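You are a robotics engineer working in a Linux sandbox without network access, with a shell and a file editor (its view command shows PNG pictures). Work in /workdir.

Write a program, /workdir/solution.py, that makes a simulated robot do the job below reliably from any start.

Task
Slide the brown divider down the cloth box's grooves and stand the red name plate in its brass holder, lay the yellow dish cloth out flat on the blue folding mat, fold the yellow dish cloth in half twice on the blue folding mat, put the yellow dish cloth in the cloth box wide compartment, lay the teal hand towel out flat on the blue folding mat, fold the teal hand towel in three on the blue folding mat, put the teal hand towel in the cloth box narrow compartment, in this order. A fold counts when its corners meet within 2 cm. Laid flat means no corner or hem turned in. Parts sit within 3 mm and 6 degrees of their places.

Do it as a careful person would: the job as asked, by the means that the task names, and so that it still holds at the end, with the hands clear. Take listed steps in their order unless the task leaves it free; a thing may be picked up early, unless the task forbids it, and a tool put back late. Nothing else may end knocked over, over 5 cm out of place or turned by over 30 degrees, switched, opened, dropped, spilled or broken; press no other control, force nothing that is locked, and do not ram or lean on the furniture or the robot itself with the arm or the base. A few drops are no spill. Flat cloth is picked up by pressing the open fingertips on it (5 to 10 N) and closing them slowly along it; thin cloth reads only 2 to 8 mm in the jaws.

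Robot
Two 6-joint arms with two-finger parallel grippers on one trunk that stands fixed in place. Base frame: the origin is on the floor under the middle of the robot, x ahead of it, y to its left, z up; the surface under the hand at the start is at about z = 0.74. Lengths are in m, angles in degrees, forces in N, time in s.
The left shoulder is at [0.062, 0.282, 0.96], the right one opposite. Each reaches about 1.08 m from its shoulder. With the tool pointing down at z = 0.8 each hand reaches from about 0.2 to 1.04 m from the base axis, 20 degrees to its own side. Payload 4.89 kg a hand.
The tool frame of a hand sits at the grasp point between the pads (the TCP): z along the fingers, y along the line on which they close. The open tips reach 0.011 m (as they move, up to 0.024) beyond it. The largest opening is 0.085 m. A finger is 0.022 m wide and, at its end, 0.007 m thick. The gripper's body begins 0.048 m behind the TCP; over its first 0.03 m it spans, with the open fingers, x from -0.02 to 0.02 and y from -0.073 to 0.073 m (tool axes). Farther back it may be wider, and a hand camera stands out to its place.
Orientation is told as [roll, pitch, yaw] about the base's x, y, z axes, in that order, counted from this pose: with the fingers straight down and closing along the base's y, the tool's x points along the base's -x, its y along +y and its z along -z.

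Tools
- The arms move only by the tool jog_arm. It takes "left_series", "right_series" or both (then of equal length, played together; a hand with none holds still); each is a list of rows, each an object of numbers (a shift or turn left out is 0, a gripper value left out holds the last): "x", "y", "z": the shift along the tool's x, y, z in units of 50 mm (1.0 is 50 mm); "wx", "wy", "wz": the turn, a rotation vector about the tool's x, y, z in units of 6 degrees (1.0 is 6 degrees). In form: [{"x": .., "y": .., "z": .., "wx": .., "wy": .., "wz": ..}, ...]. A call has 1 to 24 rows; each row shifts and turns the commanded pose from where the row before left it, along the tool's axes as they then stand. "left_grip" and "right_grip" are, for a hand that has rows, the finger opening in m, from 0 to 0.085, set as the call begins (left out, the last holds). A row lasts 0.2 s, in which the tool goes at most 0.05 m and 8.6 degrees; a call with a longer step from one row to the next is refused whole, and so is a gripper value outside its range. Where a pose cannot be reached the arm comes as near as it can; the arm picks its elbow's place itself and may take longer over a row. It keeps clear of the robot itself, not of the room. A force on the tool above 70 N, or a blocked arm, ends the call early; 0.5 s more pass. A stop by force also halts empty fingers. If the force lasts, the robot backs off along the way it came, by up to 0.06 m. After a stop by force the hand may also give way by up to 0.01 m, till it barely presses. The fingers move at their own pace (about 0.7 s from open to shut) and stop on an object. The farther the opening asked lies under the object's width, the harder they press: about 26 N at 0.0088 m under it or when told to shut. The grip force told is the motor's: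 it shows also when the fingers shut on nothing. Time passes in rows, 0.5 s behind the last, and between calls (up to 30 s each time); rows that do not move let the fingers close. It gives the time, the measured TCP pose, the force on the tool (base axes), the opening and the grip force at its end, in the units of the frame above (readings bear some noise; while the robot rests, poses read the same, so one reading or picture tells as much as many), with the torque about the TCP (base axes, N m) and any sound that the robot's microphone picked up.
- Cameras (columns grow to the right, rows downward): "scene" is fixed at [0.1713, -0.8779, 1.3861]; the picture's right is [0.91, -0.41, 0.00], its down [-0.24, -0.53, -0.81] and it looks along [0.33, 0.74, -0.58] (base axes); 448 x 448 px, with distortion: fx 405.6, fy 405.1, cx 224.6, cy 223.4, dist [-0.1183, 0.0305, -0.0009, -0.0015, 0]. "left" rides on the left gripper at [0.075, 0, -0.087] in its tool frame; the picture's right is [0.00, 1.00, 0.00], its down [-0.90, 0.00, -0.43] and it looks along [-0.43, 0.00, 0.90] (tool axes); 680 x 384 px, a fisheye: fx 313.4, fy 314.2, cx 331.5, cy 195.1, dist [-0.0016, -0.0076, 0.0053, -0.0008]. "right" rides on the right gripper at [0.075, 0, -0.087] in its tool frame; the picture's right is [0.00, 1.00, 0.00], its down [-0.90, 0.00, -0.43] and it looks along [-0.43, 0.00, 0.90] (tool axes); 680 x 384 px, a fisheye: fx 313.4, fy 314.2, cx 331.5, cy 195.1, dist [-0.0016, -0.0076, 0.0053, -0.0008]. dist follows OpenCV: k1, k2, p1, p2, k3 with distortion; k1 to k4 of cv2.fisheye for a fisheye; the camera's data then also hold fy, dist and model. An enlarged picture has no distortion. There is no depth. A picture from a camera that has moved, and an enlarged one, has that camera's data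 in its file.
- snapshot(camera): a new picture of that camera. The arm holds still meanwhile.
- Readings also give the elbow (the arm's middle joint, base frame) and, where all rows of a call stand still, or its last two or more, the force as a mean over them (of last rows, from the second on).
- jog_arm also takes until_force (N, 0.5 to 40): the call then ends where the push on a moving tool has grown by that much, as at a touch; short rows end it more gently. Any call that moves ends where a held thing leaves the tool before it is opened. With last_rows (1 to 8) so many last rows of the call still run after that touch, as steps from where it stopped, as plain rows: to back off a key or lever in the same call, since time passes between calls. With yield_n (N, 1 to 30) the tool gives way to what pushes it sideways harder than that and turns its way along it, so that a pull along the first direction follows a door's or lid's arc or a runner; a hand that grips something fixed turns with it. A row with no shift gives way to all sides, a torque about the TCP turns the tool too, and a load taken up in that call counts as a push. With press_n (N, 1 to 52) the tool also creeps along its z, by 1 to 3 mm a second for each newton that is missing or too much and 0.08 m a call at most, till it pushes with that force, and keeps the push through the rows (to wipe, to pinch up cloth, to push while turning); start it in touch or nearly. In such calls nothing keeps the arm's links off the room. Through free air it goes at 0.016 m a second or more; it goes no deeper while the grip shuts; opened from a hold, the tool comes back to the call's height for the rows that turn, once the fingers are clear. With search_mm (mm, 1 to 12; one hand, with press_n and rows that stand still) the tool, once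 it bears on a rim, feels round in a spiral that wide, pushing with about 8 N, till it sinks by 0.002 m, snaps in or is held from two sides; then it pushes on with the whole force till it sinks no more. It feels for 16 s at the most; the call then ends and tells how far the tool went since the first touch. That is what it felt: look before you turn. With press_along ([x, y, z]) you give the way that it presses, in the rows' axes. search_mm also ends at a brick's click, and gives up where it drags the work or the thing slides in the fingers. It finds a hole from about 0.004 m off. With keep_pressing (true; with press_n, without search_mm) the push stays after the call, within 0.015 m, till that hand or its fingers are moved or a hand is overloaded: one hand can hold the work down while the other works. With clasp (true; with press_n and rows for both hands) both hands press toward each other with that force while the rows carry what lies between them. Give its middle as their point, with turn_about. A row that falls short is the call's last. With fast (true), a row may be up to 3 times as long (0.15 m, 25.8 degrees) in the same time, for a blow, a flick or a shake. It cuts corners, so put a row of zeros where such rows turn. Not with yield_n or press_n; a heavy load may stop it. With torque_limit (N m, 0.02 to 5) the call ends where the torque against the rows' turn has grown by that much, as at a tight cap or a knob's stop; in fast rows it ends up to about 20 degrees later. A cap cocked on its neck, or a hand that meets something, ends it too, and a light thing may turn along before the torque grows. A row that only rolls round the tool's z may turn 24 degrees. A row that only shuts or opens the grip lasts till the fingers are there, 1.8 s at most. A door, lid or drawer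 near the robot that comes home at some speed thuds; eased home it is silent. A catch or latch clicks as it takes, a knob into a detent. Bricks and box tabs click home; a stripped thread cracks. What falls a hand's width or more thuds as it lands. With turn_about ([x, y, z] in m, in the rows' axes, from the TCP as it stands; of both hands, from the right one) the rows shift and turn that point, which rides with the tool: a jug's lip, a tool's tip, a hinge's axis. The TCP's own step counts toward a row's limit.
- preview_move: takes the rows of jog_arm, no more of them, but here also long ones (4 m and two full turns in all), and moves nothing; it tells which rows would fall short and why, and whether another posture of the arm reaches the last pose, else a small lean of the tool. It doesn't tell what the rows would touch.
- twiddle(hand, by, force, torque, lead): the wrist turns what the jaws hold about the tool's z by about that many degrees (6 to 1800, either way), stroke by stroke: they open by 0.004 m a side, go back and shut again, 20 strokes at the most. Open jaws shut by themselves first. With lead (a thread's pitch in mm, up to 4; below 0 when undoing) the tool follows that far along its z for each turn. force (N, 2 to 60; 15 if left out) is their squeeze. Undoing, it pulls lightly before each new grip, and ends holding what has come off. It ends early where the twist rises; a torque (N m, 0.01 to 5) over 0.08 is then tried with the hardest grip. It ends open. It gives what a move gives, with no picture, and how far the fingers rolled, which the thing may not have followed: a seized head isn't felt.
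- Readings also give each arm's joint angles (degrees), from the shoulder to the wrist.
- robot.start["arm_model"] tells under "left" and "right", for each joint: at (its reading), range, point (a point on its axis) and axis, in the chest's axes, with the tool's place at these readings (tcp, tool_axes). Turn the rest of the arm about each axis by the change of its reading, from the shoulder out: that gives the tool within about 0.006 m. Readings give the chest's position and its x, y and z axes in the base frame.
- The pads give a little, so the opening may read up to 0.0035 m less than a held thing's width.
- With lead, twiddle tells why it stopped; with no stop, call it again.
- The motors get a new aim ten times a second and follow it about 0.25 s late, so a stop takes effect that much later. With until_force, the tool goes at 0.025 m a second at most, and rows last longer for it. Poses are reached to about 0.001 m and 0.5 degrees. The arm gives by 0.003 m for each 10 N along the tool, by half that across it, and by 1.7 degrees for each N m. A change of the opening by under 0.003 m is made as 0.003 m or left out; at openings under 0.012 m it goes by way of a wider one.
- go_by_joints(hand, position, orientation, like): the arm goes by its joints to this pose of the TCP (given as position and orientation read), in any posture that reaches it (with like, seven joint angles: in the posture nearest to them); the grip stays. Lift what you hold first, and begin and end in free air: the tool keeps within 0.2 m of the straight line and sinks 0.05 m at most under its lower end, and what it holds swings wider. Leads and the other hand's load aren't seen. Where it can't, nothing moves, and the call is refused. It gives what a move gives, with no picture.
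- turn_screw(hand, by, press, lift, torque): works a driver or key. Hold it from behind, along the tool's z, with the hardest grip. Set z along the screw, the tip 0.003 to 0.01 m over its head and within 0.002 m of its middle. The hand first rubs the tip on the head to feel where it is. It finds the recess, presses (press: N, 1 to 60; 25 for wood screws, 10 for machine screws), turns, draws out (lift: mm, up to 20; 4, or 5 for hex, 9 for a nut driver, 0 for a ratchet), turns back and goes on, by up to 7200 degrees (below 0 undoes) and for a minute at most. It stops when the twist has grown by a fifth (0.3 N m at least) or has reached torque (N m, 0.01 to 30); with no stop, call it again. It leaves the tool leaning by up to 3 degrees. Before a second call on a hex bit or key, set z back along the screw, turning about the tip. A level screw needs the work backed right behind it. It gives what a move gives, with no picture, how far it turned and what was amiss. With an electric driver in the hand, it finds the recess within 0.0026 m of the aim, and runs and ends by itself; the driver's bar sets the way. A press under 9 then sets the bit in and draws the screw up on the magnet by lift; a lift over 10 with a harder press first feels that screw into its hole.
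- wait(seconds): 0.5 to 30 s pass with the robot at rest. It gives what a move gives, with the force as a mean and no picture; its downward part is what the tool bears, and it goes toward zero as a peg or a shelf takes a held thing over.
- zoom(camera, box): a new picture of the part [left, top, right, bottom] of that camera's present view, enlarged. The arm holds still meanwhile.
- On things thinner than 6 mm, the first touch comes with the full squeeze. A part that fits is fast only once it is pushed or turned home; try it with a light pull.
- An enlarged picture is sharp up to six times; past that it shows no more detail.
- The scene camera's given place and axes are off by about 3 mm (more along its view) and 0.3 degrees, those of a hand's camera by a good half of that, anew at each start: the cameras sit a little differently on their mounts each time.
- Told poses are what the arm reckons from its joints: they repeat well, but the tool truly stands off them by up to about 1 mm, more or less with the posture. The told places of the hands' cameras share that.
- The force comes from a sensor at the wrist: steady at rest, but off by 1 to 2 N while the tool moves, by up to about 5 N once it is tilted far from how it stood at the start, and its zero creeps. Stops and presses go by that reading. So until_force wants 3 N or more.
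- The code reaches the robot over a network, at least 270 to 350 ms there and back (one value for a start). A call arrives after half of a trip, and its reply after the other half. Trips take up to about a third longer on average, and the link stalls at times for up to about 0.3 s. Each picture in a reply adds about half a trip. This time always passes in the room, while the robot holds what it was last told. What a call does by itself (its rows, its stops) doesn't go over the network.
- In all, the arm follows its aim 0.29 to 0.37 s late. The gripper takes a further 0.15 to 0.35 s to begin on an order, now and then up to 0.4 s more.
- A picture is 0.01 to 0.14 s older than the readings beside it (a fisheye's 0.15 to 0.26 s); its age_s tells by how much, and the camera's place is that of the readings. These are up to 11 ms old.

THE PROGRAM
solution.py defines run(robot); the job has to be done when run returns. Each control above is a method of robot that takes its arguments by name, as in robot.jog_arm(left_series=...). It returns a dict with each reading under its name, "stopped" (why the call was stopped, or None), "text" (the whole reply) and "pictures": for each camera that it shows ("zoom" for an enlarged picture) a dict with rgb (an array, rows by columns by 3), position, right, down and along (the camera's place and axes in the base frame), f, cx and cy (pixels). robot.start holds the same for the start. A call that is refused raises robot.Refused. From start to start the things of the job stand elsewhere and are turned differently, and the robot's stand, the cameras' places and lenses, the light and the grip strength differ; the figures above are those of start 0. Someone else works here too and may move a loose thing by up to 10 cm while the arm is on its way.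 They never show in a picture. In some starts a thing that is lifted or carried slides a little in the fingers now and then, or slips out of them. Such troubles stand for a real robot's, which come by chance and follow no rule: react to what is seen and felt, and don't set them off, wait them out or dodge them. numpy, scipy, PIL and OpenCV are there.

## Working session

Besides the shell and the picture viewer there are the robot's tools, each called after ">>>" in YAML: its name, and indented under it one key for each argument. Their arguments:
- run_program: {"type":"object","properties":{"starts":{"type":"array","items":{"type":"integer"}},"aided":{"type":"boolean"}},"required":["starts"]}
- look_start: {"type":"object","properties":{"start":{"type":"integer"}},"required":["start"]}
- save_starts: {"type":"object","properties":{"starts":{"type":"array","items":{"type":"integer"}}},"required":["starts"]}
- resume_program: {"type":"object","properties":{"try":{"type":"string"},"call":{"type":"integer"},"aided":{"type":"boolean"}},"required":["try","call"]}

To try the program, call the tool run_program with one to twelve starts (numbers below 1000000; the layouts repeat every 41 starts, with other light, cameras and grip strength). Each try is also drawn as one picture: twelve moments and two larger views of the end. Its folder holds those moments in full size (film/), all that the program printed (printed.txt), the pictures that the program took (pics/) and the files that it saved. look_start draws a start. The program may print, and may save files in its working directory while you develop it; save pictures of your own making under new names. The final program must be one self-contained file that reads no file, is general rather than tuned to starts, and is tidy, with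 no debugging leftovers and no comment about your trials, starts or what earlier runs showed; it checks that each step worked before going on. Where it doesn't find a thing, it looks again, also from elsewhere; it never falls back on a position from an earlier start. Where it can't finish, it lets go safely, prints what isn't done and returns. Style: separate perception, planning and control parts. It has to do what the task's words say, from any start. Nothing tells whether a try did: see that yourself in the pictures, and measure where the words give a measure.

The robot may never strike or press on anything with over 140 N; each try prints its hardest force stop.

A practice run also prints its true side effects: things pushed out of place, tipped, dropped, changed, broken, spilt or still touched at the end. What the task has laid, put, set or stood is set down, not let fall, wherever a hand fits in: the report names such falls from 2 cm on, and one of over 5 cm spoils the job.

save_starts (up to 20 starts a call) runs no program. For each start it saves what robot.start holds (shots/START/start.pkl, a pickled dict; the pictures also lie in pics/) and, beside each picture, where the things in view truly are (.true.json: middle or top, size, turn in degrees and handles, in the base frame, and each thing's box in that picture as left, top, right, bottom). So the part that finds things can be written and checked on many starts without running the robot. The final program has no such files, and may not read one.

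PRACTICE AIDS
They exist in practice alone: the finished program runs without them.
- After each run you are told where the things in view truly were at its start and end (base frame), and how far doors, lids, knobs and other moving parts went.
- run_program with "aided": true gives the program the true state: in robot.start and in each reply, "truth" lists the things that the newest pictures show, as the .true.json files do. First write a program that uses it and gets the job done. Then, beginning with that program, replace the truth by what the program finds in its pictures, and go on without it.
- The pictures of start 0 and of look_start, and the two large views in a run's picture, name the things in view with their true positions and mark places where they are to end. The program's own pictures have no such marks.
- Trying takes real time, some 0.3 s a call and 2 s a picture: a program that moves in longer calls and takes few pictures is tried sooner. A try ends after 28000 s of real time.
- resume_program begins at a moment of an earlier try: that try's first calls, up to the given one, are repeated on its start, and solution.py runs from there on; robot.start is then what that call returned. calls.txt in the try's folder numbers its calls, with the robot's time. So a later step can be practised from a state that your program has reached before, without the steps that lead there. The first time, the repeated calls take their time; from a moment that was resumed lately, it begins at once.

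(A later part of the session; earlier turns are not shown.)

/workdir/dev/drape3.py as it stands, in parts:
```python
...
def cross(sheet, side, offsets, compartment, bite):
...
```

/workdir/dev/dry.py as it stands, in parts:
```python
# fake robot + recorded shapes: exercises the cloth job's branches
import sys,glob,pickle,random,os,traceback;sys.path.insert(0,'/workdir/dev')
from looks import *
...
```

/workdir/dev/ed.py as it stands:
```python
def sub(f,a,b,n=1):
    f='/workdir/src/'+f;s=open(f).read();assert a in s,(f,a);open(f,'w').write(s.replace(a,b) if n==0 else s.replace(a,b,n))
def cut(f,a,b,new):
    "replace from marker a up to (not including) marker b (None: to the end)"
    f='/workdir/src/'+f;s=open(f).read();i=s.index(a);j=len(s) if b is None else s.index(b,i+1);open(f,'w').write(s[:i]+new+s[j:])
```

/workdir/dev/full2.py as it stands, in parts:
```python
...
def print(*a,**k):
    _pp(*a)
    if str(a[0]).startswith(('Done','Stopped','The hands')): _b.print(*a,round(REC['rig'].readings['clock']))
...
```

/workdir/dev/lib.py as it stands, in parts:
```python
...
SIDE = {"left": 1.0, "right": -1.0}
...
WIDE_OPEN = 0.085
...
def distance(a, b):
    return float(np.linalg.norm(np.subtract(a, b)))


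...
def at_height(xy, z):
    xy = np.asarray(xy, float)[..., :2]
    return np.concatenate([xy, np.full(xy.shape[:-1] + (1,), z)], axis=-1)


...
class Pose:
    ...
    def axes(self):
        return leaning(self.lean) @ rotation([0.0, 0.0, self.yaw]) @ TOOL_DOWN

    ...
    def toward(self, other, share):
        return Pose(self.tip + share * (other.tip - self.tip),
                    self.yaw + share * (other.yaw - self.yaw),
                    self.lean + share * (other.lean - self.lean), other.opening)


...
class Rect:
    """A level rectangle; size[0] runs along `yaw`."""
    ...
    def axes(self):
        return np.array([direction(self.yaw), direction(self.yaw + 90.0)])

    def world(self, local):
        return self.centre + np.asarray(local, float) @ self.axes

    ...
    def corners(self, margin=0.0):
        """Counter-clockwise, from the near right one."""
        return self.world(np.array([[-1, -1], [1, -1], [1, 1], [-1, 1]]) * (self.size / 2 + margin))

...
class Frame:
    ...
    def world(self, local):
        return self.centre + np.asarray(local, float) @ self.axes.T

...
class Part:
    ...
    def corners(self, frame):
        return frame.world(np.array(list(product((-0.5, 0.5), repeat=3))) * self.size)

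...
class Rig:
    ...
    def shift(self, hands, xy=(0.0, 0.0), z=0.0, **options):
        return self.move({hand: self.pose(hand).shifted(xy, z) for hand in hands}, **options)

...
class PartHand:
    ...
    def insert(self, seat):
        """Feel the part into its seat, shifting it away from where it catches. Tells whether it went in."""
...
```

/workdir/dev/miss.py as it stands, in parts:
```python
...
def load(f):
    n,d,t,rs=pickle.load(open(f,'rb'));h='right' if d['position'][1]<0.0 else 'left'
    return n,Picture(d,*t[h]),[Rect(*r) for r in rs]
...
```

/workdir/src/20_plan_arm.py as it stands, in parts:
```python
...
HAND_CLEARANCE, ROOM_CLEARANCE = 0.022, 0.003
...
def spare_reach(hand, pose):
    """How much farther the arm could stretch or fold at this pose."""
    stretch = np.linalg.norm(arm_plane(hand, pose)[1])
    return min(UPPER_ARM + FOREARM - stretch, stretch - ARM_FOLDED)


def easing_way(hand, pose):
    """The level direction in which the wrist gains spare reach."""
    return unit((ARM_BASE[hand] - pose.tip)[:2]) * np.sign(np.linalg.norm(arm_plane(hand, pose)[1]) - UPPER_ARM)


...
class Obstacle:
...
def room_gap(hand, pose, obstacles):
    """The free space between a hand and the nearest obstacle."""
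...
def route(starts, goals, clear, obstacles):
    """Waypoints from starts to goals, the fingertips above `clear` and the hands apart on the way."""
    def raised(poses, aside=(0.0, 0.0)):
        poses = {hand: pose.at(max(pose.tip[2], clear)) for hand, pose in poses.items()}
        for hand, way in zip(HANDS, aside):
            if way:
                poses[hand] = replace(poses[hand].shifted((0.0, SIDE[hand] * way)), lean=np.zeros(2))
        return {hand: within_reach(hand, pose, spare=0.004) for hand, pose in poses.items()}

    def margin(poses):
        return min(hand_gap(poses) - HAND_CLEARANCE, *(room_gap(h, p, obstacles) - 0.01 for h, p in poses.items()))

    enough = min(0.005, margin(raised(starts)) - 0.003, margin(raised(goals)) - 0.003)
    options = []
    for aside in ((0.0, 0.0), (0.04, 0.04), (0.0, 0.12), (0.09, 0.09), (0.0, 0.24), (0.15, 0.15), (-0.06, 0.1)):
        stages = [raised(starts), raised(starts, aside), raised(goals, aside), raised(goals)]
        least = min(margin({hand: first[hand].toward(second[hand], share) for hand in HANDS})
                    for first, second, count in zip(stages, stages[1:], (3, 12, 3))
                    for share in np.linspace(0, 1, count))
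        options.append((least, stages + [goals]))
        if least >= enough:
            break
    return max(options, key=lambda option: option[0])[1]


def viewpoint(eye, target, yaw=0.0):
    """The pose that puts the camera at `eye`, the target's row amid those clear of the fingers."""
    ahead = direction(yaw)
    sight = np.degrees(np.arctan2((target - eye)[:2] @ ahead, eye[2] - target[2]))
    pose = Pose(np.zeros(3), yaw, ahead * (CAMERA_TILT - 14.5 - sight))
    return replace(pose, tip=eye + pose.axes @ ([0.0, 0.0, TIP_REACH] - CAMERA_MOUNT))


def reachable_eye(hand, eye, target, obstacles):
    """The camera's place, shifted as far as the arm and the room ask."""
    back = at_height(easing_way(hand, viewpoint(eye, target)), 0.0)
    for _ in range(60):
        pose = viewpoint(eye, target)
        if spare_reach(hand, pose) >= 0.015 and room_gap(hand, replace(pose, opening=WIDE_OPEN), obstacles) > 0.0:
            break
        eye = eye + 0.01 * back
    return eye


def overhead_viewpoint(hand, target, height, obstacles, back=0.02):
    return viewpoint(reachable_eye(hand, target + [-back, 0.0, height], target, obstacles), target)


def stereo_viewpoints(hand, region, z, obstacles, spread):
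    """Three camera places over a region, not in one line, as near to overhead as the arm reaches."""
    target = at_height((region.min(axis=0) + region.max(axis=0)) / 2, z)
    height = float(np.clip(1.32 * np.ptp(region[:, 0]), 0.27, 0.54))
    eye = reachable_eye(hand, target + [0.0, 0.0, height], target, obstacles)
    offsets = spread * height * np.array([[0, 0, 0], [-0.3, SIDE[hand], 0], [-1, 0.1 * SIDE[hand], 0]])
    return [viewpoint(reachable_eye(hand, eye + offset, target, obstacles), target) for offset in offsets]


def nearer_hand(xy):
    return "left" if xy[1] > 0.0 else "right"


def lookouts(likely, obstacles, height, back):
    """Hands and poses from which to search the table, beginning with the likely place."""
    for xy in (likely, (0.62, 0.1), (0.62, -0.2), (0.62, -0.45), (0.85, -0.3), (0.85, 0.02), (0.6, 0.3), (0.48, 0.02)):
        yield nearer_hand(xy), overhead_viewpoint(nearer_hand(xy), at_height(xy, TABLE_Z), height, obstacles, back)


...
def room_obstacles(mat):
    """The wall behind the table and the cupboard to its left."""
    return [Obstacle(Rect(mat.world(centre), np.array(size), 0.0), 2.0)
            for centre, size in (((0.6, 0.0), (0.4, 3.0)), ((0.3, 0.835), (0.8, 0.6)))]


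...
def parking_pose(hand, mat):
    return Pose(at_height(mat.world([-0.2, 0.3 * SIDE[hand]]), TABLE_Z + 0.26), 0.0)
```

```bash
cd /workdir; cp dev/lib.py /tmp/libold.py; cat > /tmp/e.py <<'EOF'
import sys;sys.path.insert(0,'/workdir/dev')
from ed import *
cut('20_plan_arm.py','    back = at_height(easing_way(hand, viewpoint','def overhead_viewpoint','''    def gap(place):
        return room_gap(hand, replace(viewpoint(place, target), opening=WIDE_OPEN), obstacles)

    inward, back = np.array([0.0, -0.01 * SIDE[hand], 0.0]), np.array([-0.01, 0.0, 0.0])
    for _ in range(60):
        pose = viewpoint(eye, target)
        if spare_reach(hand, pose) < 0.015:
            eye = eye + at_height(0.01 * easing_way(hand, pose), 0.0)
        elif gap(eye) < ROOM_CLEARANCE:
            eye = eye + (inward if gap(eye + 15 * inward) > gap(eye) + 0.03 else back)
        else:
            break
    return eye


''')
sub('20_plan_arm.py','((0.3, 0.835), (0.8, 0.6))','((0.29, 0.835), (0.82, 0.6))')
sub('20_plan_arm.py','(0.15, 0.15), (-0.06, 0.1)):','(0.15, 0.15), (-0.06, 0.1), (-0.14, 0.1)):')
EOF
python3 /tmp/e.py; dev/build.sh; cat > /tmp/v.py <<'EOF'
import sys,json,glob,importlib;sys.path[:0]=['/workdir/dev','/tmp']
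import lib as N
L=importlib.import_module(sys.argv[1]);np=L.np
worst=[];shift=[]
for s in range(41):
    t=json.load(open(glob.glob(f'/workdir/shots/{s}/pics/*scene*.true.json')[0]))['things']
    for f in glob.glob(f'/workdir/shots/{s}/pics/*t.true.json'): t+=json.load(open(f))['things']
    m=[x for x in t if 'mat' in x['name']][0];m=L.Rect(np.array(m['top'][:2]),L.MAT_SIZE,m['yaw']+90)
    ob=L.room_obstacles(m);park={h:L.parking_pose(h,m) for h in L.HANDS}
    true=[L.Obstacle(L.Rect(m.world((0.3,0.85)),np.array((0.81,0.6)),0.),2.)]
    regs=[np.array(next(x for x in t if x['name'].startswith(n))['corners'])[:,:2] for n in ('yellow','teal')]
    if s%4==3: regs.append(m.world([[.03,.33],[.2,.5]]))
    for k,o in enumerate(regs):
        r=L.Rect((o.min(0)+o.max(0))/2,np.ptp(o,axis=0)+.06,0.)
        seq=[park['left'],next(L.lookouts(m.world([.08,.25]),ob,.52,.02))[1]]+L.stereo_viewpoints('left',r.corners(),.747,ob,.2)+[park['left']]
        g=9
        for a,b in zip(seq,seq[1:]):
            w=[a]+[x['left'] for x in L.route({**park,'left':a},{**park,'left':b},.85,ob)]
            g=min(g,*(L.room_gap('left',p.toward(q,u),true) for p,q in zip(w,w[1:]) for u in np.linspace(0,1,8)))
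        eyes=[p.tcp+p.axes@L.CAMERA_MOUNT for p in seq[2:5]]
        worst.append((round(g,3),s,k));shift.append((round(float(np.abs(np.cross(eyes[1]-eyes[0],eyes[2]-eyes[0])[2])*1e4),1),round(L.distance(eyes[0][:2],r.centre),2),s,k))
print(sys.argv[1],[(float(a),b,c) for a,b,c in sorted(worst)[:14]]);print(' baseline area, offset',sorted(shift)[:25],'median',sorted(shift)[len(shift)//2],'maxoff',max(x[1] for x in shift))
EOF
(timeout 150 python3 /tmp/v.py libold & timeout 150 python3 /tmp/v.py lib; wait)
```

```text
built
lib [(0.018, 15, 2), (0.018, 27, 2), (0.019, 3, 1), (0.019, 20, 0), (0.019, 28, 0), (0.019, 37, 1), (0.02, 3, 2), (0.02, 7, 2), (0.02, 8, 0), (0.02, 11, 2), (0.02, 14, 0), (0.02, 19, 2), (0.02, 21, 0), (0.02, 22, 0)]
 baseline area, offset [(0.4, 0.01, 21, 0), (0.6, 0.0, 37, 1), (0.7, 0.0, 28, 0), (0.7, 0.04, 39, 2), (0.7, 0.07, 7, 2), (0.7, 0.07, 11, 2), (0.7, 0.1, 3, 2), (0.7, 0.1, 23, 2), (1.0, 0.03, 22, 0), (1.2, 0.04, 15, 2), (1.2, 0.04, 19, 2), (1.2, 0.04, 27, 2), (1.2, 0.04, 31, 2), (1.2, 0.05, 35, 2), (1.3, 0.0, 29, 0), (1.3, 0.0, 30, 0), (1.3, 0.0, 40, 0), (1.3, 0.02, 35, 0), (1.8, 0.03, 12, 0), (2.1, 0.02, 13, 0), (2.2, 0.0, 28, 1), (2.9, 0.01, 1, 1), (3.2, 0.0, 11, 0), (3.5, 0.0, 15, 0), (4.1, 0.02, 3, 0)] median (22.9, 0.0, 31, 0) maxoff 0.1
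libold [(-0.06, 7, 2), (-0.06, 11, 2), (-0.06, 35, 2), (-0.055, 36, 0), (-0.047, 39, 2), (-0.043, 22, 0), (-0.037, 3, 2), (-0.037, 23, 2), (-0.022, 37, 1), (-0.018, 1, 1), (-0.018, 12, 1), (-0.018, 28, 1), (-0.011, 10, 1), (-0.01, 3, 1)]
 baseline area, offset [(9.5, 0.1, 36, 0), (17.7, 0.16, 19, 2), (17.7, 0.16, 31, 2), (17.9, 0.16, 15, 2), (17.9, 0.16, 27, 2), (25.5, 0.0, 20, 0), (26.0, 0.0, 40, 0), (26.5, 0.0, 25, 0), (27.8, 0.0, 14, 0), (28.3, 0.0, 0, 0), (28.3, 0.0, 5, 0), (28.3, 0.0, 5, 1), (28.3, 0.0, 9, 0), (28.3, 0.0, 14, 1), (28.3, 0.0, 18, 0), (28.3, 0.0, 19, 0), (28.3, 0.0, 31, 0), (28.3, 0.0, 32, 0), (28.3, 0.0, 33, 0), (28.3, 0.0, 35, 1), (28.3, 0.0, 37, 0), (28.3, 0.03, 35, 0), (28.3, 0.03, 38, 1), (28.3, 0.04, 30, 1), (28.4, 0.0, 0, 1)] median (32.9, 0.19, 3, 2) maxoff 0.19
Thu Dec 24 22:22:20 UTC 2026
```

```bash
cd /workdir; cat > /tmp/e.py <<'EOF'
import sys;sys.path.insert(0,'/workdir/dev')
from ed import *
cut('20_plan_arm.py','    offsets = spread * height * np.array([[0, 0, 0]','def nearer_hand','''    for side in (SIDE[hand], -SIDE[hand]):
        wanted = eye + spread * height * np.array([[0, 0, 0], [-0.3, side, 0], [-1, 0.1 * side, 0]])
        eyes = [reachable_eye(hand, place, target, obstacles) for place in wanted]
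        if abs(eyes[1][1] - wanted[1][1]) < 0.015:
            break
    return [viewpoint(place, target) for place in eyes]


''')
EOF
python3 /tmp/e.py; dev/build.sh; (timeout 150 python3 /tmp/v.py lib & timeout 150 python3 dev/dry.py 1 | head -5; wait); grep -n "PATIENCE" solution.py; grep -c "open(" solution.py; tail -30 solution.py; rm -rf dev/src_v12; cp -r src dev/src_v12
```

```text
built
lib [(0.018, 15, 2), (0.018, 27, 2), (0.02, 8, 0), (0.02, 14, 0), (0.02, 19, 2), (0.02, 22, 0), (0.02, 22, 1), (0.02, 31, 2), (0.021, 3, 0), (0.021, 3, 2), (0.021, 9, 1), (0.021, 13, 1), (0.021, 23, 1), (0.021, 23, 2)]
 baseline area, offset [(22.9, 0.0, 14, 0), (22.9, 0.0, 31, 0), (22.9, 0.0, 35, 1), (22.9, 0.04, 30, 1), (24.3, 0.0, 24, 0), (25.0, 0.04, 29, 1), (27.7, 0.0, 34, 0), (28.3, 0.0, 0, 0), (28.3, 0.0, 0, 1), (28.3, 0.0, 2, 0), (28.3, 0.0, 5, 0), (28.3, 0.0, 5, 1), (28.3, 0.0, 9, 0), (28.3, 0.0, 14, 1), (28.3, 0.0, 18, 0), (28.3, 0.0, 19, 0), (28.3, 0.0, 20, 0), (28.3, 0.0, 23, 0), (28.3, 0.0, 29, 0), (28.3, 0.0, 30, 0), (28.3, 0.0, 32, 0), (28.3, 0.0, 33, 0), (28.3, 0.0, 37, 0), (28.3, 0.0, 40, 0), (28.3, 0.02, 35, 0)] median (31.8, 0.0, 11, 0) maxoff 0.1
072_start22 0 done 88
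072_start63 0 the yellow dish cloth does not lie neatly folded in its compartment 911
072_start16 0 done 57
072_start21 0 the teal hand towel does not lie neatly folded in its compartment 936
unrun 1850             self.rig.shift(hands, z=0.002, grip=0.0)
2142:PATIENCE = 2700.0                                             # seconds after which no cloth is lifted anew
2167:            if self.rig.clock() > PATIENCE:
2194:        while self.rig.clock() < PATIENCE:
0
            if self.stroke(squaring_strokes(self.cloth, self.shape.sheet, space)):
                self.look(space.centre)
        return True

def withdraw(bench):
    """Set down whatever is still held, and take the hands clear."""
    if bench.mat is not None:
        ClothHands(bench.rig).put_down(bench.mat)
    bench.rig.travel({}, grip=WIDE_OPEN)


def run(robot):
    bench = Bench(Rig(robot))
    steps = [("sliding the brown divider down its grooves", lambda: PartJob(bench, DIVIDER).fit()),
             ("standing the red name plate in its holder", lambda: PartJob(bench, NAME_PLATE).fit()),
             ("folding and stowing the yellow dish cloth", lambda: DishClothJob(bench, waiting=HAND_TOWEL).finish()),
             ("folding and stowing the teal hand towel", lambda: HandTowelJob(bench).finish())]
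    try:
        bench.survey()
        while steps:
            steps[0][1]()
            print("Done:", steps.pop(0)[0])
    except (StepFailed, robot.Refused) as trouble:
        print(f"Stopped: {trouble}. Not done: " + "; ".join(name for name, _ in steps))
    try:
        withdraw(bench)
    except (StepFailed, robot.Refused) as trouble:
        ClothHands(bench.rig).release(HANDS)
        print(f"The hands could not be taken clear: {trouble}")

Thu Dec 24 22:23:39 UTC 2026
```

>>> run_program:
  starts: [112,113,114,115,116,117,118,119,120,121]

```text
start 112: the program ran to its end; ended at 2737 s after 1302 calls; force stops 0; side effects: none; picture: runs/081_start112/film.png
truly, at the start (base frame, m): brown divider middle [0.928, -0.149, 0.768], turned -99.0 degrees; red name plate middle [0.987, -0.159, 0.781], turned -99.0 degrees; yellow dish cloth middle [0.595, 0.253, 0.759], its own corners [[0.579, 0.255, 0.741], [0.567, 0.187, 0.745], [0.667, 0.246, 0.741], [0.579, 0.357, 0.741]], 21% lying open; blue folding mat top [0.67, -0.08, 0.742], turned -90.0 degrees; cloth box wide compartment top [0.737, -0.43, 0.746], turned -90.0 degrees; teal hand towel middle [0.863, 0.221, 0.754], its own corners [[0.897, 0.315, 0.763], [0.935, 0.244, 0.741], [0.939, 0.112, 0.741], [0.764, 0.2, 0.741]], 39% lying open; cloth box narrow compartment top [0.583, -0.43, 0.746], turned -90.0 degrees; cloth box middle [0.685, -0.43, 0.758], turned -90.0 degrees; slotted rest middle [0.958, -0.154, 0.749], turned -99.0 degrees
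truly, at the end (base frame, m): brown divider middle [0.647, -0.43, 0.768], turned -90.0 degrees; red name plate middle [0.844, -0.429, 0.781], turned -90.0 degrees; yellow dish cloth middle [0.669, -0.079, 0.745], its own corners [[0.542, 0.073, 0.751], [0.534, -0.193, 0.751], [0.797, -0.233, 0.743], [0.814, 0.044, 0.761]], 96% lying open; blue folding mat top [0.67, -0.08, 0.742], turned -90.0 degrees; cloth box wide compartment top [0.74, -0.43, 0.746], turned -90.0 degrees; teal hand towel middle [0.863, 0.221, 0.754], its own corners [[0.897, 0.315, 0.763], [0.935, 0.244, 0.741], [0.939, 0.112, 0.741], [0.764, 0.2, 0.741]], 39% lying open; cloth box narrow compartment top [0.586, -0.429, 0.746], turned -90.0 degrees; cloth box middle [0.687, -0.43, 0.758], turned -90.0 degrees
truly, parts that move: number thirty-four staff locker door turns from 0 (shut) to 92 (open) degrees: 0 at the start, 0 to 0 on the way, 0 at the end
Done: sliding the brown divider down its grooves
Done: standing the red name plate in its holder
Stopped: the yellow dish cloth does not lie flat. Not done: folding and stowing the yellow dish cloth; folding and stowing the teal hand towel

start 113: the program ran to its end; ended at 2776 s after 1346 calls; force stops 0; side effects: none; picture: runs/081_start113/film.png
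truly, at the start (base frame, m): brown divider middle [0.839, -0.07, 0.768], turned -91.0 degrees; red name plate middle [0.899, -0.072, 0.781], turned -91.0 degrees; yellow dish cloth middle [0.474, 0.349, 0.759], its own corners [[0.451, 0.359, 0.741], [0.467, 0.282, 0.741], [0.541, 0.346, 0.741], [0.443, 0.446, 0.742]], 24% lying open; blue folding mat top [0.57, 0.02, 0.742], turned -90.0 degrees; cloth box wide compartment top [0.638, -0.33, 0.746], turned -90.0 degrees; teal hand towel middle [0.697, 0.337, 0.753], its own corners [[0.709, 0.425, 0.777], [0.759, 0.36, 0.741], [0.797, 0.251, 0.742], [0.604, 0.293, 0.741]], 40% lying open; cloth box narrow compartment top [0.484, -0.33, 0.746], turned -90.0 degrees; cloth box middle [0.585, -0.33, 0.758], turned -90.0 degrees; slotted rest middle [0.869, -0.071, 0.749], turned -91.0 degrees
truly, at the end (base frame, m): brown divider middle [0.545, -0.33, 0.768], turned -90.0 degrees; red name plate middle [0.742, -0.331, 0.781], turned -90.0 degrees; yellow dish cloth middle [0.542, 0.028, 0.744], its own corners [[0.423, -0.128, 0.746], [0.382, 0.142, 0.756], [0.652, 0.189, 0.757], [0.703, -0.088, 0.743]], 96% lying open; blue folding mat top [0.57, 0.02, 0.742], turned -90.0 degrees; cloth box wide compartment top [0.638, -0.33, 0.746], turned -90.0 degrees; teal hand towel middle [0.697, 0.337, 0.753], its own corners [[0.709, 0.425, 0.777], [0.759, 0.36, 0.741], [0.797, 0.251, 0.742], [0.604, 0.293, 0.741]], 40% lying open; cloth box narrow compartment top [0.484, -0.33, 0.746], turned -90.0 degrees; cloth box middle [0.585, -0.33, 0.758], turned -90.0 degrees
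truly, parts that move: number thirty-four staff locker door turns from 0 (shut) to 92 (open) degrees: 0 at the start, 0 to 0 on the way, 0 at the end
Done: sliding the brown divider down its grooves
Done: standing the red name plate in its holder
Stopped: the yellow dish cloth does not lie flat. Not done: folding and stowing the yellow dish cloth; folding and stowing the teal hand towel

start 114: the program ran to its end; ended at 277 s after 163 calls; force stops 0; side effects: none; picture: runs/081_start114/film.png
truly, at the start (base frame, m): brown divider middle [0.81, -0.123, 0.768], turned -80.0 degrees; red name plate middle [0.869, -0.112, 0.781], turned -80.0 degrees; yellow dish cloth middle [0.478, 0.2, 0.759], its own corners [[0.465, 0.202, 0.741], [0.466, 0.139, 0.741], [0.564, 0.177, 0.741], [0.455, 0.29, 0.741]], 20% lying open; blue folding mat top [0.57, -0.08, 0.742], turned -90.0 degrees; cloth box wide compartment top [0.638, -0.43, 0.746], turned -90.0 degrees; teal hand towel middle [0.707, 0.198, 0.753], its own corners [[0.787, 0.307, 0.741], [0.783, 0.166, 0.741], [0.716, 0.068, 0.745], [0.572, 0.213, 0.741]], 50% lying open; cloth box narrow compartment top [0.484, -0.43, 0.746], turned -90.0 degrees; cloth box middle [0.585, -0.43, 0.758], turned -90.0 degrees
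truly, at the end (base frame, m): brown divider middle [0.543, -0.43, 0.768], turned -90.0 degrees; red name plate middle [0.684, -0.357, 0.749], turned 180.0 degrees; yellow dish cloth middle [0.478, 0.2, 0.759], its own corners [[0.465, 0.202, 0.741], [0.466, 0.139, 0.741], [0.564, 0.177, 0.741], [0.455, 0.29, 0.741]], 20% lying open; blue folding mat top [0.57, -0.08, 0.742], turned -90.0 degrees; cloth box wide compartment top [0.637, -0.43, 0.746], turned -90.0 degrees; teal hand towel middle [0.707, 0.198, 0.753], its own corners [[0.787, 0.307, 0.741], [0.783, 0.166, 0.741], [0.716, 0.068, 0.745], [0.572, 0.213, 0.741]], 50% lying open; cloth box narrow compartment top [0.483, -0.43, 0.746], turned -90.0 degrees; cloth box middle [0.584, -0.43, 0.758], turned -90.0 degrees
truly, parts that move: number thirty-four staff locker door turns from 0 (shut) to 92 (open) degrees: 0 at the start, 0 to 0 on the way, 0 at the end
Done: sliding the brown divider down its grooves
Stopped: the red name plate lies where no hand can take it. Not done: standing the red name plate in its holder; folding and stowing the yellow dish cloth; folding and stowing the teal hand towel

start 115: the program ran to its end; ended at 2236 s after 1060 calls; force stops 0; side effects: none; picture: runs/081_start115/film.png
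truly, at the start (base frame, m): brown divider middle [0.861, -0.098, 0.768], turned -98.0 degrees; red name plate middle [0.92, -0.106, 0.781], turned -98.0 degrees; yellow dish cloth middle [0.569, 0.257, 0.757], its own corners [[0.548, 0.251, 0.741], [0.546, 0.188, 0.741], [0.644, 0.246, 0.741], [0.546, 0.357, 0.741]], 23% lying open; blue folding mat top [0.62, -0.03, 0.742], turned -90.0 degrees; cloth box wide compartment top [0.687, -0.38, 0.746], turned -90.0 degrees; teal hand towel middle [0.805, 0.305, 0.752], its own corners [[0.848, 0.397, 0.758], [0.876, 0.312, 0.741], [0.87, 0.188, 0.743], [0.71, 0.241, 0.742]], 39% lying open; cloth box narrow compartment top [0.533, -0.38, 0.746], turned -90.0 degrees; cloth box middle [0.635, -0.38, 0.758], turned -90.0 degrees
truly, at the end (base frame, m): brown divider middle [0.597, -0.381, 0.768], turned -90.0 degrees; red name plate middle [0.793, -0.381, 0.781], turned -90.0 degrees; yellow dish cloth middle [0.693, -0.397, 0.752], its own corners [[0.763, -0.332, 0.747], [0.752, -0.334, 0.759], [0.76, -0.329, 0.756], [0.744, -0.357, 0.748]], 26% lying open; blue folding mat top [0.62, -0.03, 0.742], turned -90.0 degrees; cloth box wide compartment top [0.69, -0.38, 0.746], turned -90.0 degrees; teal hand towel middle [0.527, -0.376, 0.75], its own corners [[0.558, -0.252, 0.761], [0.558, -0.496, 0.763], [0.491, -0.502, 0.747], [0.49, -0.255, 0.747]], 34% lying open; cloth box narrow compartment top [0.536, -0.38, 0.746], turned -90.0 degrees; cloth box middle [0.637, -0.38, 0.758], turned -90.0 degrees
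truly, parts that move: number thirty-four staff locker door turns from 0 (shut) to 92 (open) degrees: 0 at the start, 0 to 0 on the way, 0 at the end
Done: sliding the brown divider down its grooves
Done: standing the red name plate in its holder
Done: folding and stowing the yellow dish cloth
Done: folding and stowing the teal hand towel

start 116: the program ran to its end; ended at 2710 s after 1241 calls; force stops 0; side effects: none; picture: runs/081_start116/film.png
truly, at the start (base frame, m): brown divider middle [0.789, -0.165, 0.768], turned -68.0 degrees; red name plate middle [0.844, -0.142, 0.781], turned -68.0 degrees; yellow dish cloth middle [0.437, 0.213, 0.758], its own corners [[0.397, 0.244, 0.741], [0.392, 0.15, 0.741], [0.513, 0.198, 0.741], [0.445, 0.313, 0.741]], 24% lying open; blue folding mat top [0.52, -0.08, 0.742], turned -90.0 degrees; cloth box wide compartment top [0.588, -0.43, 0.746], turned -90.0 degrees; teal hand towel middle [0.679, 0.189, 0.753], its own corners [[0.739, 0.267, 0.767], [0.749, 0.173, 0.741], [0.729, 0.063, 0.741], [0.546, 0.172, 0.741]], 48% lying open; cloth box narrow compartment top [0.434, -0.43, 0.746], turned -90.0 degrees; cloth box middle [0.535, -0.43, 0.758], turned -90.0 degrees; slotted rest middle [0.817, -0.153, 0.749], turned -68.0 degrees
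truly, at the end (base frame, m): brown divider middle [0.495, -0.43, 0.768], turned -90.0 degrees; red name plate middle [0.692, -0.429, 0.781], turned -90.0 degrees; yellow dish cloth middle [0.509, -0.066, 0.746], its own corners [[0.411, 0.075, 0.743], [0.661, 0.055, 0.756], [0.633, -0.223, 0.743], [0.373, -0.174, 0.76]], 93% lying open; blue folding mat top [0.52, -0.08, 0.742], turned -90.0 degrees; cloth box wide compartment top [0.588, -0.43, 0.746], turned -90.0 degrees; teal hand towel middle [0.692, 0.19, 0.751], its own corners [[0.743, 0.269, 0.765], [0.755, 0.177, 0.741], [0.728, 0.059, 0.741], [0.588, 0.182, 0.741]], 42% lying open; cloth box narrow compartment top [0.434, -0.43, 0.746], turned -90.0 degrees; cloth box middle [0.535, -0.43, 0.758], turned -90.0 degrees
truly, parts that move: number thirty-four staff locker door turns from 0 (shut) to 92 (open) degrees: 0 at the start, 0 to 0 on the way, 0 at the end
Done: sliding the brown divider down its grooves
Done: standing the red name plate in its holder
Stopped: the yellow dish cloth does not lie flat. Not done: folding and stowing the yellow dish cloth; folding and stowing the teal hand towel

start 117: the program ran to its end; ended at 795 s after 407 calls; force stops 0; side effects: none; picture: runs/081_start117/film.png
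truly, at the start (base frame, m): brown divider middle [0.793, -0.173, 0.768], turned -108.0 degrees; red name plate middle [0.85, -0.192, 0.781], turned -108.0 degrees; yellow dish cloth middle [0.456, 0.345, 0.758], its own corners [[0.431, 0.34, 0.742], [0.462, 0.269, 0.746], [0.531, 0.342, 0.741], [0.387, 0.414, 0.742]], 26% lying open; blue folding mat top [0.52, -0.03, 0.742], turned -90.0 degrees; cloth box wide compartment top [0.587, -0.38, 0.746], turned -90.0 degrees; teal hand towel middle [0.675, 0.277, 0.752], its own corners [[0.659, 0.411, 0.741], [0.749, 0.295, 0.741], [0.752, 0.161, 0.745], [0.595, 0.272, 0.741]], 42% lying open; cloth box narrow compartment top [0.433, -0.38, 0.746], turned -90.0 degrees; cloth box middle [0.535, -0.38, 0.758], turned -90.0 degrees; slotted rest middle [0.822, -0.182, 0.749], turned -108.0 degrees
truly, at the end (base frame, m): brown divider middle [0.495, -0.381, 0.768], turned -90.0 degrees; red name plate middle [0.691, -0.381, 0.781], turned -90.0 degrees; yellow dish cloth middle [0.59, -0.395, 0.75], its own corners [[0.657, -0.323, 0.751], [0.654, -0.327, 0.758], [0.656, -0.329, 0.747], [0.656, -0.328, 0.749]], 27% lying open; blue folding mat top [0.52, -0.03, 0.742], turned -90.0 degrees; cloth box wide compartment top [0.588, -0.38, 0.746], turned -90.0 degrees; teal hand towel middle [0.422, -0.376, 0.75], its own corners [[0.386, -0.252, 0.747], [0.384, -0.496, 0.747], [0.451, -0.499, 0.766], [0.457, -0.256, 0.762]], 33% lying open; cloth box narrow compartment top [0.434, -0.38, 0.746], turned -90.0 degrees; cloth box middle [0.535, -0.38, 0.758], turned -90.0 degrees
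truly, parts that move: number thirty-four staff locker door turns from 0 (shut) to 92 (open) degrees: 0 at the start, 0 to 0 on the way, 0 at the end
Done: sliding the brown divider down its grooves
Done: standing the red name plate in its holder
Done: folding and stowing the yellow dish cloth
Done: folding and stowing the teal hand towel

start 118: the program ran to its end; ended at 2809 s after 1363 calls; force stops 0; side effects: none; picture: runs/081_start118/film.png
truly, at the start (base frame, m): brown divider middle [0.887, -0.209, 0.768], turned -102.0 degrees; red name plate middle [0.946, -0.222, 0.781], turned -102.0 degrees; yellow dish cloth middle [0.592, 0.241, 0.759], its own corners [[0.567, 0.231, 0.741], [0.58, 0.168, 0.741], [0.662, 0.22, 0.741], [0.569, 0.342, 0.741]], 26% lying open; blue folding mat top [0.62, -0.13, 0.742], turned -90.0 degrees; cloth box wide compartment top [0.688, -0.48, 0.746], turned -90.0 degrees; teal hand towel middle [0.8, 0.16, 0.754], its own corners [[0.846, 0.248, 0.758], [0.877, 0.18, 0.741], [0.874, 0.055, 0.745], [0.678, 0.122, 0.742]], 42% lying open; cloth box narrow compartment top [0.534, -0.48, 0.746], turned -90.0 degrees; cloth box middle [0.635, -0.48, 0.758], turned -90.0 degrees
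truly, at the end (base frame, m): brown divider middle [0.596, -0.481, 0.768], turned -90.0 degrees; red name plate middle [0.791, -0.48, 0.781], turned -90.0 degrees; yellow dish cloth middle [0.639, -0.042, 0.747], its own corners [[0.508, 0.03, 0.744], [0.766, -0.004, 0.743], [0.763, 0.019, 0.746], [0.532, 0.039, 0.743]], 46% lying open; blue folding mat top [0.62, -0.13, 0.742], turned -90.0 degrees; cloth box wide compartment top [0.688, -0.48, 0.746], turned -90.0 degrees; teal hand towel middle [0.8, 0.16, 0.754], its own corners [[0.846, 0.248, 0.758], [0.877, 0.18, 0.741], [0.875, 0.056, 0.743], [0.677, 0.122, 0.742]], 42% lying open; cloth box narrow compartment top [0.534, -0.48, 0.746], turned -90.0 degrees; cloth box middle [0.636, -0.48, 0.758], turned -90.0 degrees
truly, parts that move: number thirty-four staff locker door turns from 0 (shut) to 92 (open) degrees: 0 at the start, 0 to 0 on the way, 0 at the end
Done: sliding the brown divider down its grooves
Done: standing the red name plate in its holder
Stopped: the yellow dish cloth does not lie neatly folded in its compartment. Not done: folding and stowing the yellow dish cloth; folding and stowing the teal hand towel

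start 119: the program ran to its end; ended at 864 s after 432 calls; force stops 1, the hardest at 70 N; side effects: none; picture: runs/081_start119/film.png
truly, at the start (base frame, m): brown divider middle [0.829, -0.148, 0.768], turned -112.0 degrees; red name plate middle [0.885, -0.171, 0.781], turned -112.0 degrees; yellow dish cloth middle [0.519, 0.191, 0.758], its own corners [[0.501, 0.224, 0.741], [0.504, 0.132, 0.741], [0.566, 0.193, 0.741], [0.52, 0.311, 0.747]], 28% lying open; blue folding mat top [0.57, -0.08, 0.742], turned -90.0 degrees; cloth box wide compartment top [0.638, -0.43, 0.746], turned -90.0 degrees; teal hand towel middle [0.728, 0.248, 0.752], its own corners [[0.7, 0.384, 0.741], [0.804, 0.283, 0.741], [0.828, 0.169, 0.748], [0.626, 0.161, 0.743]], 49% lying open; cloth box narrow compartment top [0.484, -0.43, 0.746], turned -90.0 degrees; cloth box middle [0.585, -0.43, 0.758], turned -90.0 degrees; slotted rest middle [0.857, -0.16, 0.749], turned -112.0 degrees
truly, at the end (base frame, m): brown divider middle [0.545, -0.43, 0.768], turned -90.0 degrees; red name plate middle [0.742, -0.43, 0.781], turned -90.0 degrees; yellow dish cloth middle [0.64, -0.455, 0.751], its own corners [[0.705, -0.381, 0.751], [0.69, -0.383, 0.764], [0.701, -0.381, 0.748], [0.702, -0.381, 0.75]], 25% lying open; blue folding mat top [0.57, -0.08, 0.742], turned -90.0 degrees; cloth box wide compartment top [0.638, -0.43, 0.746], turned -90.0 degrees; teal hand towel middle [0.478, -0.428, 0.75], its own corners [[0.505, -0.304, 0.762], [0.434, -0.305, 0.747], [0.444, -0.551, 0.747], [0.513, -0.545, 0.771]], 34% lying open; cloth box narrow compartment top [0.484, -0.43, 0.746], turned -90.0 degrees; cloth box middle [0.586, -0.43, 0.758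], turned -90.0 degrees
truly, parts that move: number thirty-four staff locker door turns from 0 (shut) to 92 (open) degrees: 0 at the start, 0 to 0 on the way, 0 at the end
Done: sliding the brown divider down its grooves
Done: standing the red name plate in its holder
Done: folding and stowing the yellow dish cloth
Done: folding and stowing the teal hand towel

start 120: the program ran to its end; ended at 2746 s after 1301 calls; force stops 0; side effects: none; picture: runs/081_start120/film.png
truly, at the start (base frame, m): brown divider middle [0.925, -0.118, 0.768], turned -100.0 degrees; red name plate middle [0.984, -0.128, 0.781], turned -100.0 degrees; yellow dish cloth middle [0.599, 0.296, 0.758], its own corners [[0.57, 0.301, 0.741], [0.612, 0.22, 0.743], [0.679, 0.287, 0.741], [0.561, 0.398, 0.741]], 25% lying open; blue folding mat top [0.67, -0.03, 0.742], turned -90.0 degrees; cloth box wide compartment top [0.737, -0.38, 0.746], turned -90.0 degrees; teal hand towel middle [0.845, 0.238, 0.755], its own corners [[0.887, 0.325, 0.754], [0.91, 0.252, 0.741], [0.912, 0.129, 0.749], [0.763, 0.225, 0.741]], 34% lying open; cloth box narrow compartment top [0.583, -0.38, 0.746], turned -90.0 degrees; cloth box middle [0.685, -0.38, 0.758], turned -90.0 degrees; slotted rest middle [0.955, -0.123, 0.749], turned -100.0 degrees
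truly, at the end (base frame, m): brown divider middle [0.645, -0.379, 0.768], turned -90.0 degrees; red name plate middle [0.84, -0.38, 0.781], turned -90.0 degrees; yellow dish cloth middle [0.627, -0.045, 0.746], its own corners [[0.653, 0.093, 0.757], [0.626, 0.114, 0.743], [0.484, -0.121, 0.743], [0.539, -0.157, 0.759]], 57% lying open; blue folding mat top [0.67, -0.03, 0.742], turned -90.0 degrees; cloth box wide compartment top [0.737, -0.38, 0.746], turned -90.0 degrees; teal hand towel middle [0.845, 0.238, 0.755], its own corners [[0.887, 0.325, 0.754], [0.91, 0.252, 0.741], [0.912, 0.129, 0.749], [0.763, 0.225, 0.741]], 34% lying open; cloth box narrow compartment top [0.583, -0.38, 0.746], turned -90.0 degrees; cloth box middle [0.685, -0.38, 0.758], turned -90.0 degrees
truly, parts that move: number thirty-four staff locker door turns from 0 (shut) to 92 (open) degrees: 0 at the start, 0 to 0 on the way, 0 at the end; broom cupboard door turns from 0 (shut) to 108 (open) degrees: 0 at the start, 0 to 0 on the way, 0 at the end
Done: sliding the brown divider down its grooves
Done: standing the red name plate in its holder
Stopped: the yellow dish cloth does not lie flat. Not done: folding and stowing the yellow dish cloth; folding and stowing the teal hand towel

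start 121: the program ran to its end; ended at 767 s after 392 calls; force stops 0; side effects: none; picture: runs/081_start121/film.png
truly, at the start (base frame, m): brown divider middle [0.75, -0.135, 0.768], turned -82.0 degrees; red name plate middle [0.81, -0.127, 0.781], turned -82.0 degrees; yellow dish cloth middle [0.45, 0.318, 0.759], its own corners [[0.428, 0.309, 0.741], [0.441, 0.247, 0.748], [0.521, 0.299, 0.741], [0.418, 0.417, 0.741]], 26% lying open; blue folding mat top [0.52, 0.02, 0.742], turned -90.0 degrees; cloth box wide compartment top [0.587, -0.33, 0.746], turned -90.0 degrees; teal hand towel middle [0.689, 0.327, 0.754], its own corners [[0.752, 0.4, 0.762], [0.758, 0.313, 0.741], [0.727, 0.2, 0.745], [0.569, 0.311, 0.745]], 41% lying open; cloth box narrow compartment top [0.433, -0.33, 0.746], turned -90.0 degrees; cloth box middle [0.535, -0.33, 0.758], turned -90.0 degrees; slotted rest middle [0.78, -0.131, 0.749], turned -82.0 degrees
truly, at the end (base frame, m): brown divider middle [0.495, -0.329, 0.768], turned -90.0 degrees; red name plate middle [0.691, -0.33, 0.781], turned -90.0 degrees; yellow dish cloth middle [0.588, -0.346, 0.75], its own corners [[0.658, -0.28, 0.764], [0.658, -0.275, 0.758], [0.645, -0.273, 0.75], [0.649, -0.276, 0.748]], 27% lying open; blue folding mat top [0.52, 0.02, 0.742], turned -90.0 degrees; cloth box wide compartment top [0.588, -0.33, 0.746], turned -90.0 degrees; teal hand towel middle [0.423, -0.324, 0.75], its own corners [[0.384, -0.199, 0.747], [0.383, -0.445, 0.747], [0.45, -0.447, 0.763], [0.453, -0.204, 0.762]], 34% lying open; cloth box narrow compartment top [0.434, -0.33, 0.746], turned -90.0 degrees; cloth box middle [0.535, -0.33, 0.758], turned -90.0 degrees
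truly, parts that move: number thirty-four staff locker door turns from 0 (shut) to 92 (open) degrees: 0 at the start, 0 to 0 on the way, 0 at the end
Done: sliding the brown divider down its grooves
Done: standing the red name plate in its holder
Done: folding and stowing the yellow dish cloth
Done: folding and stowing the teal hand towel
```

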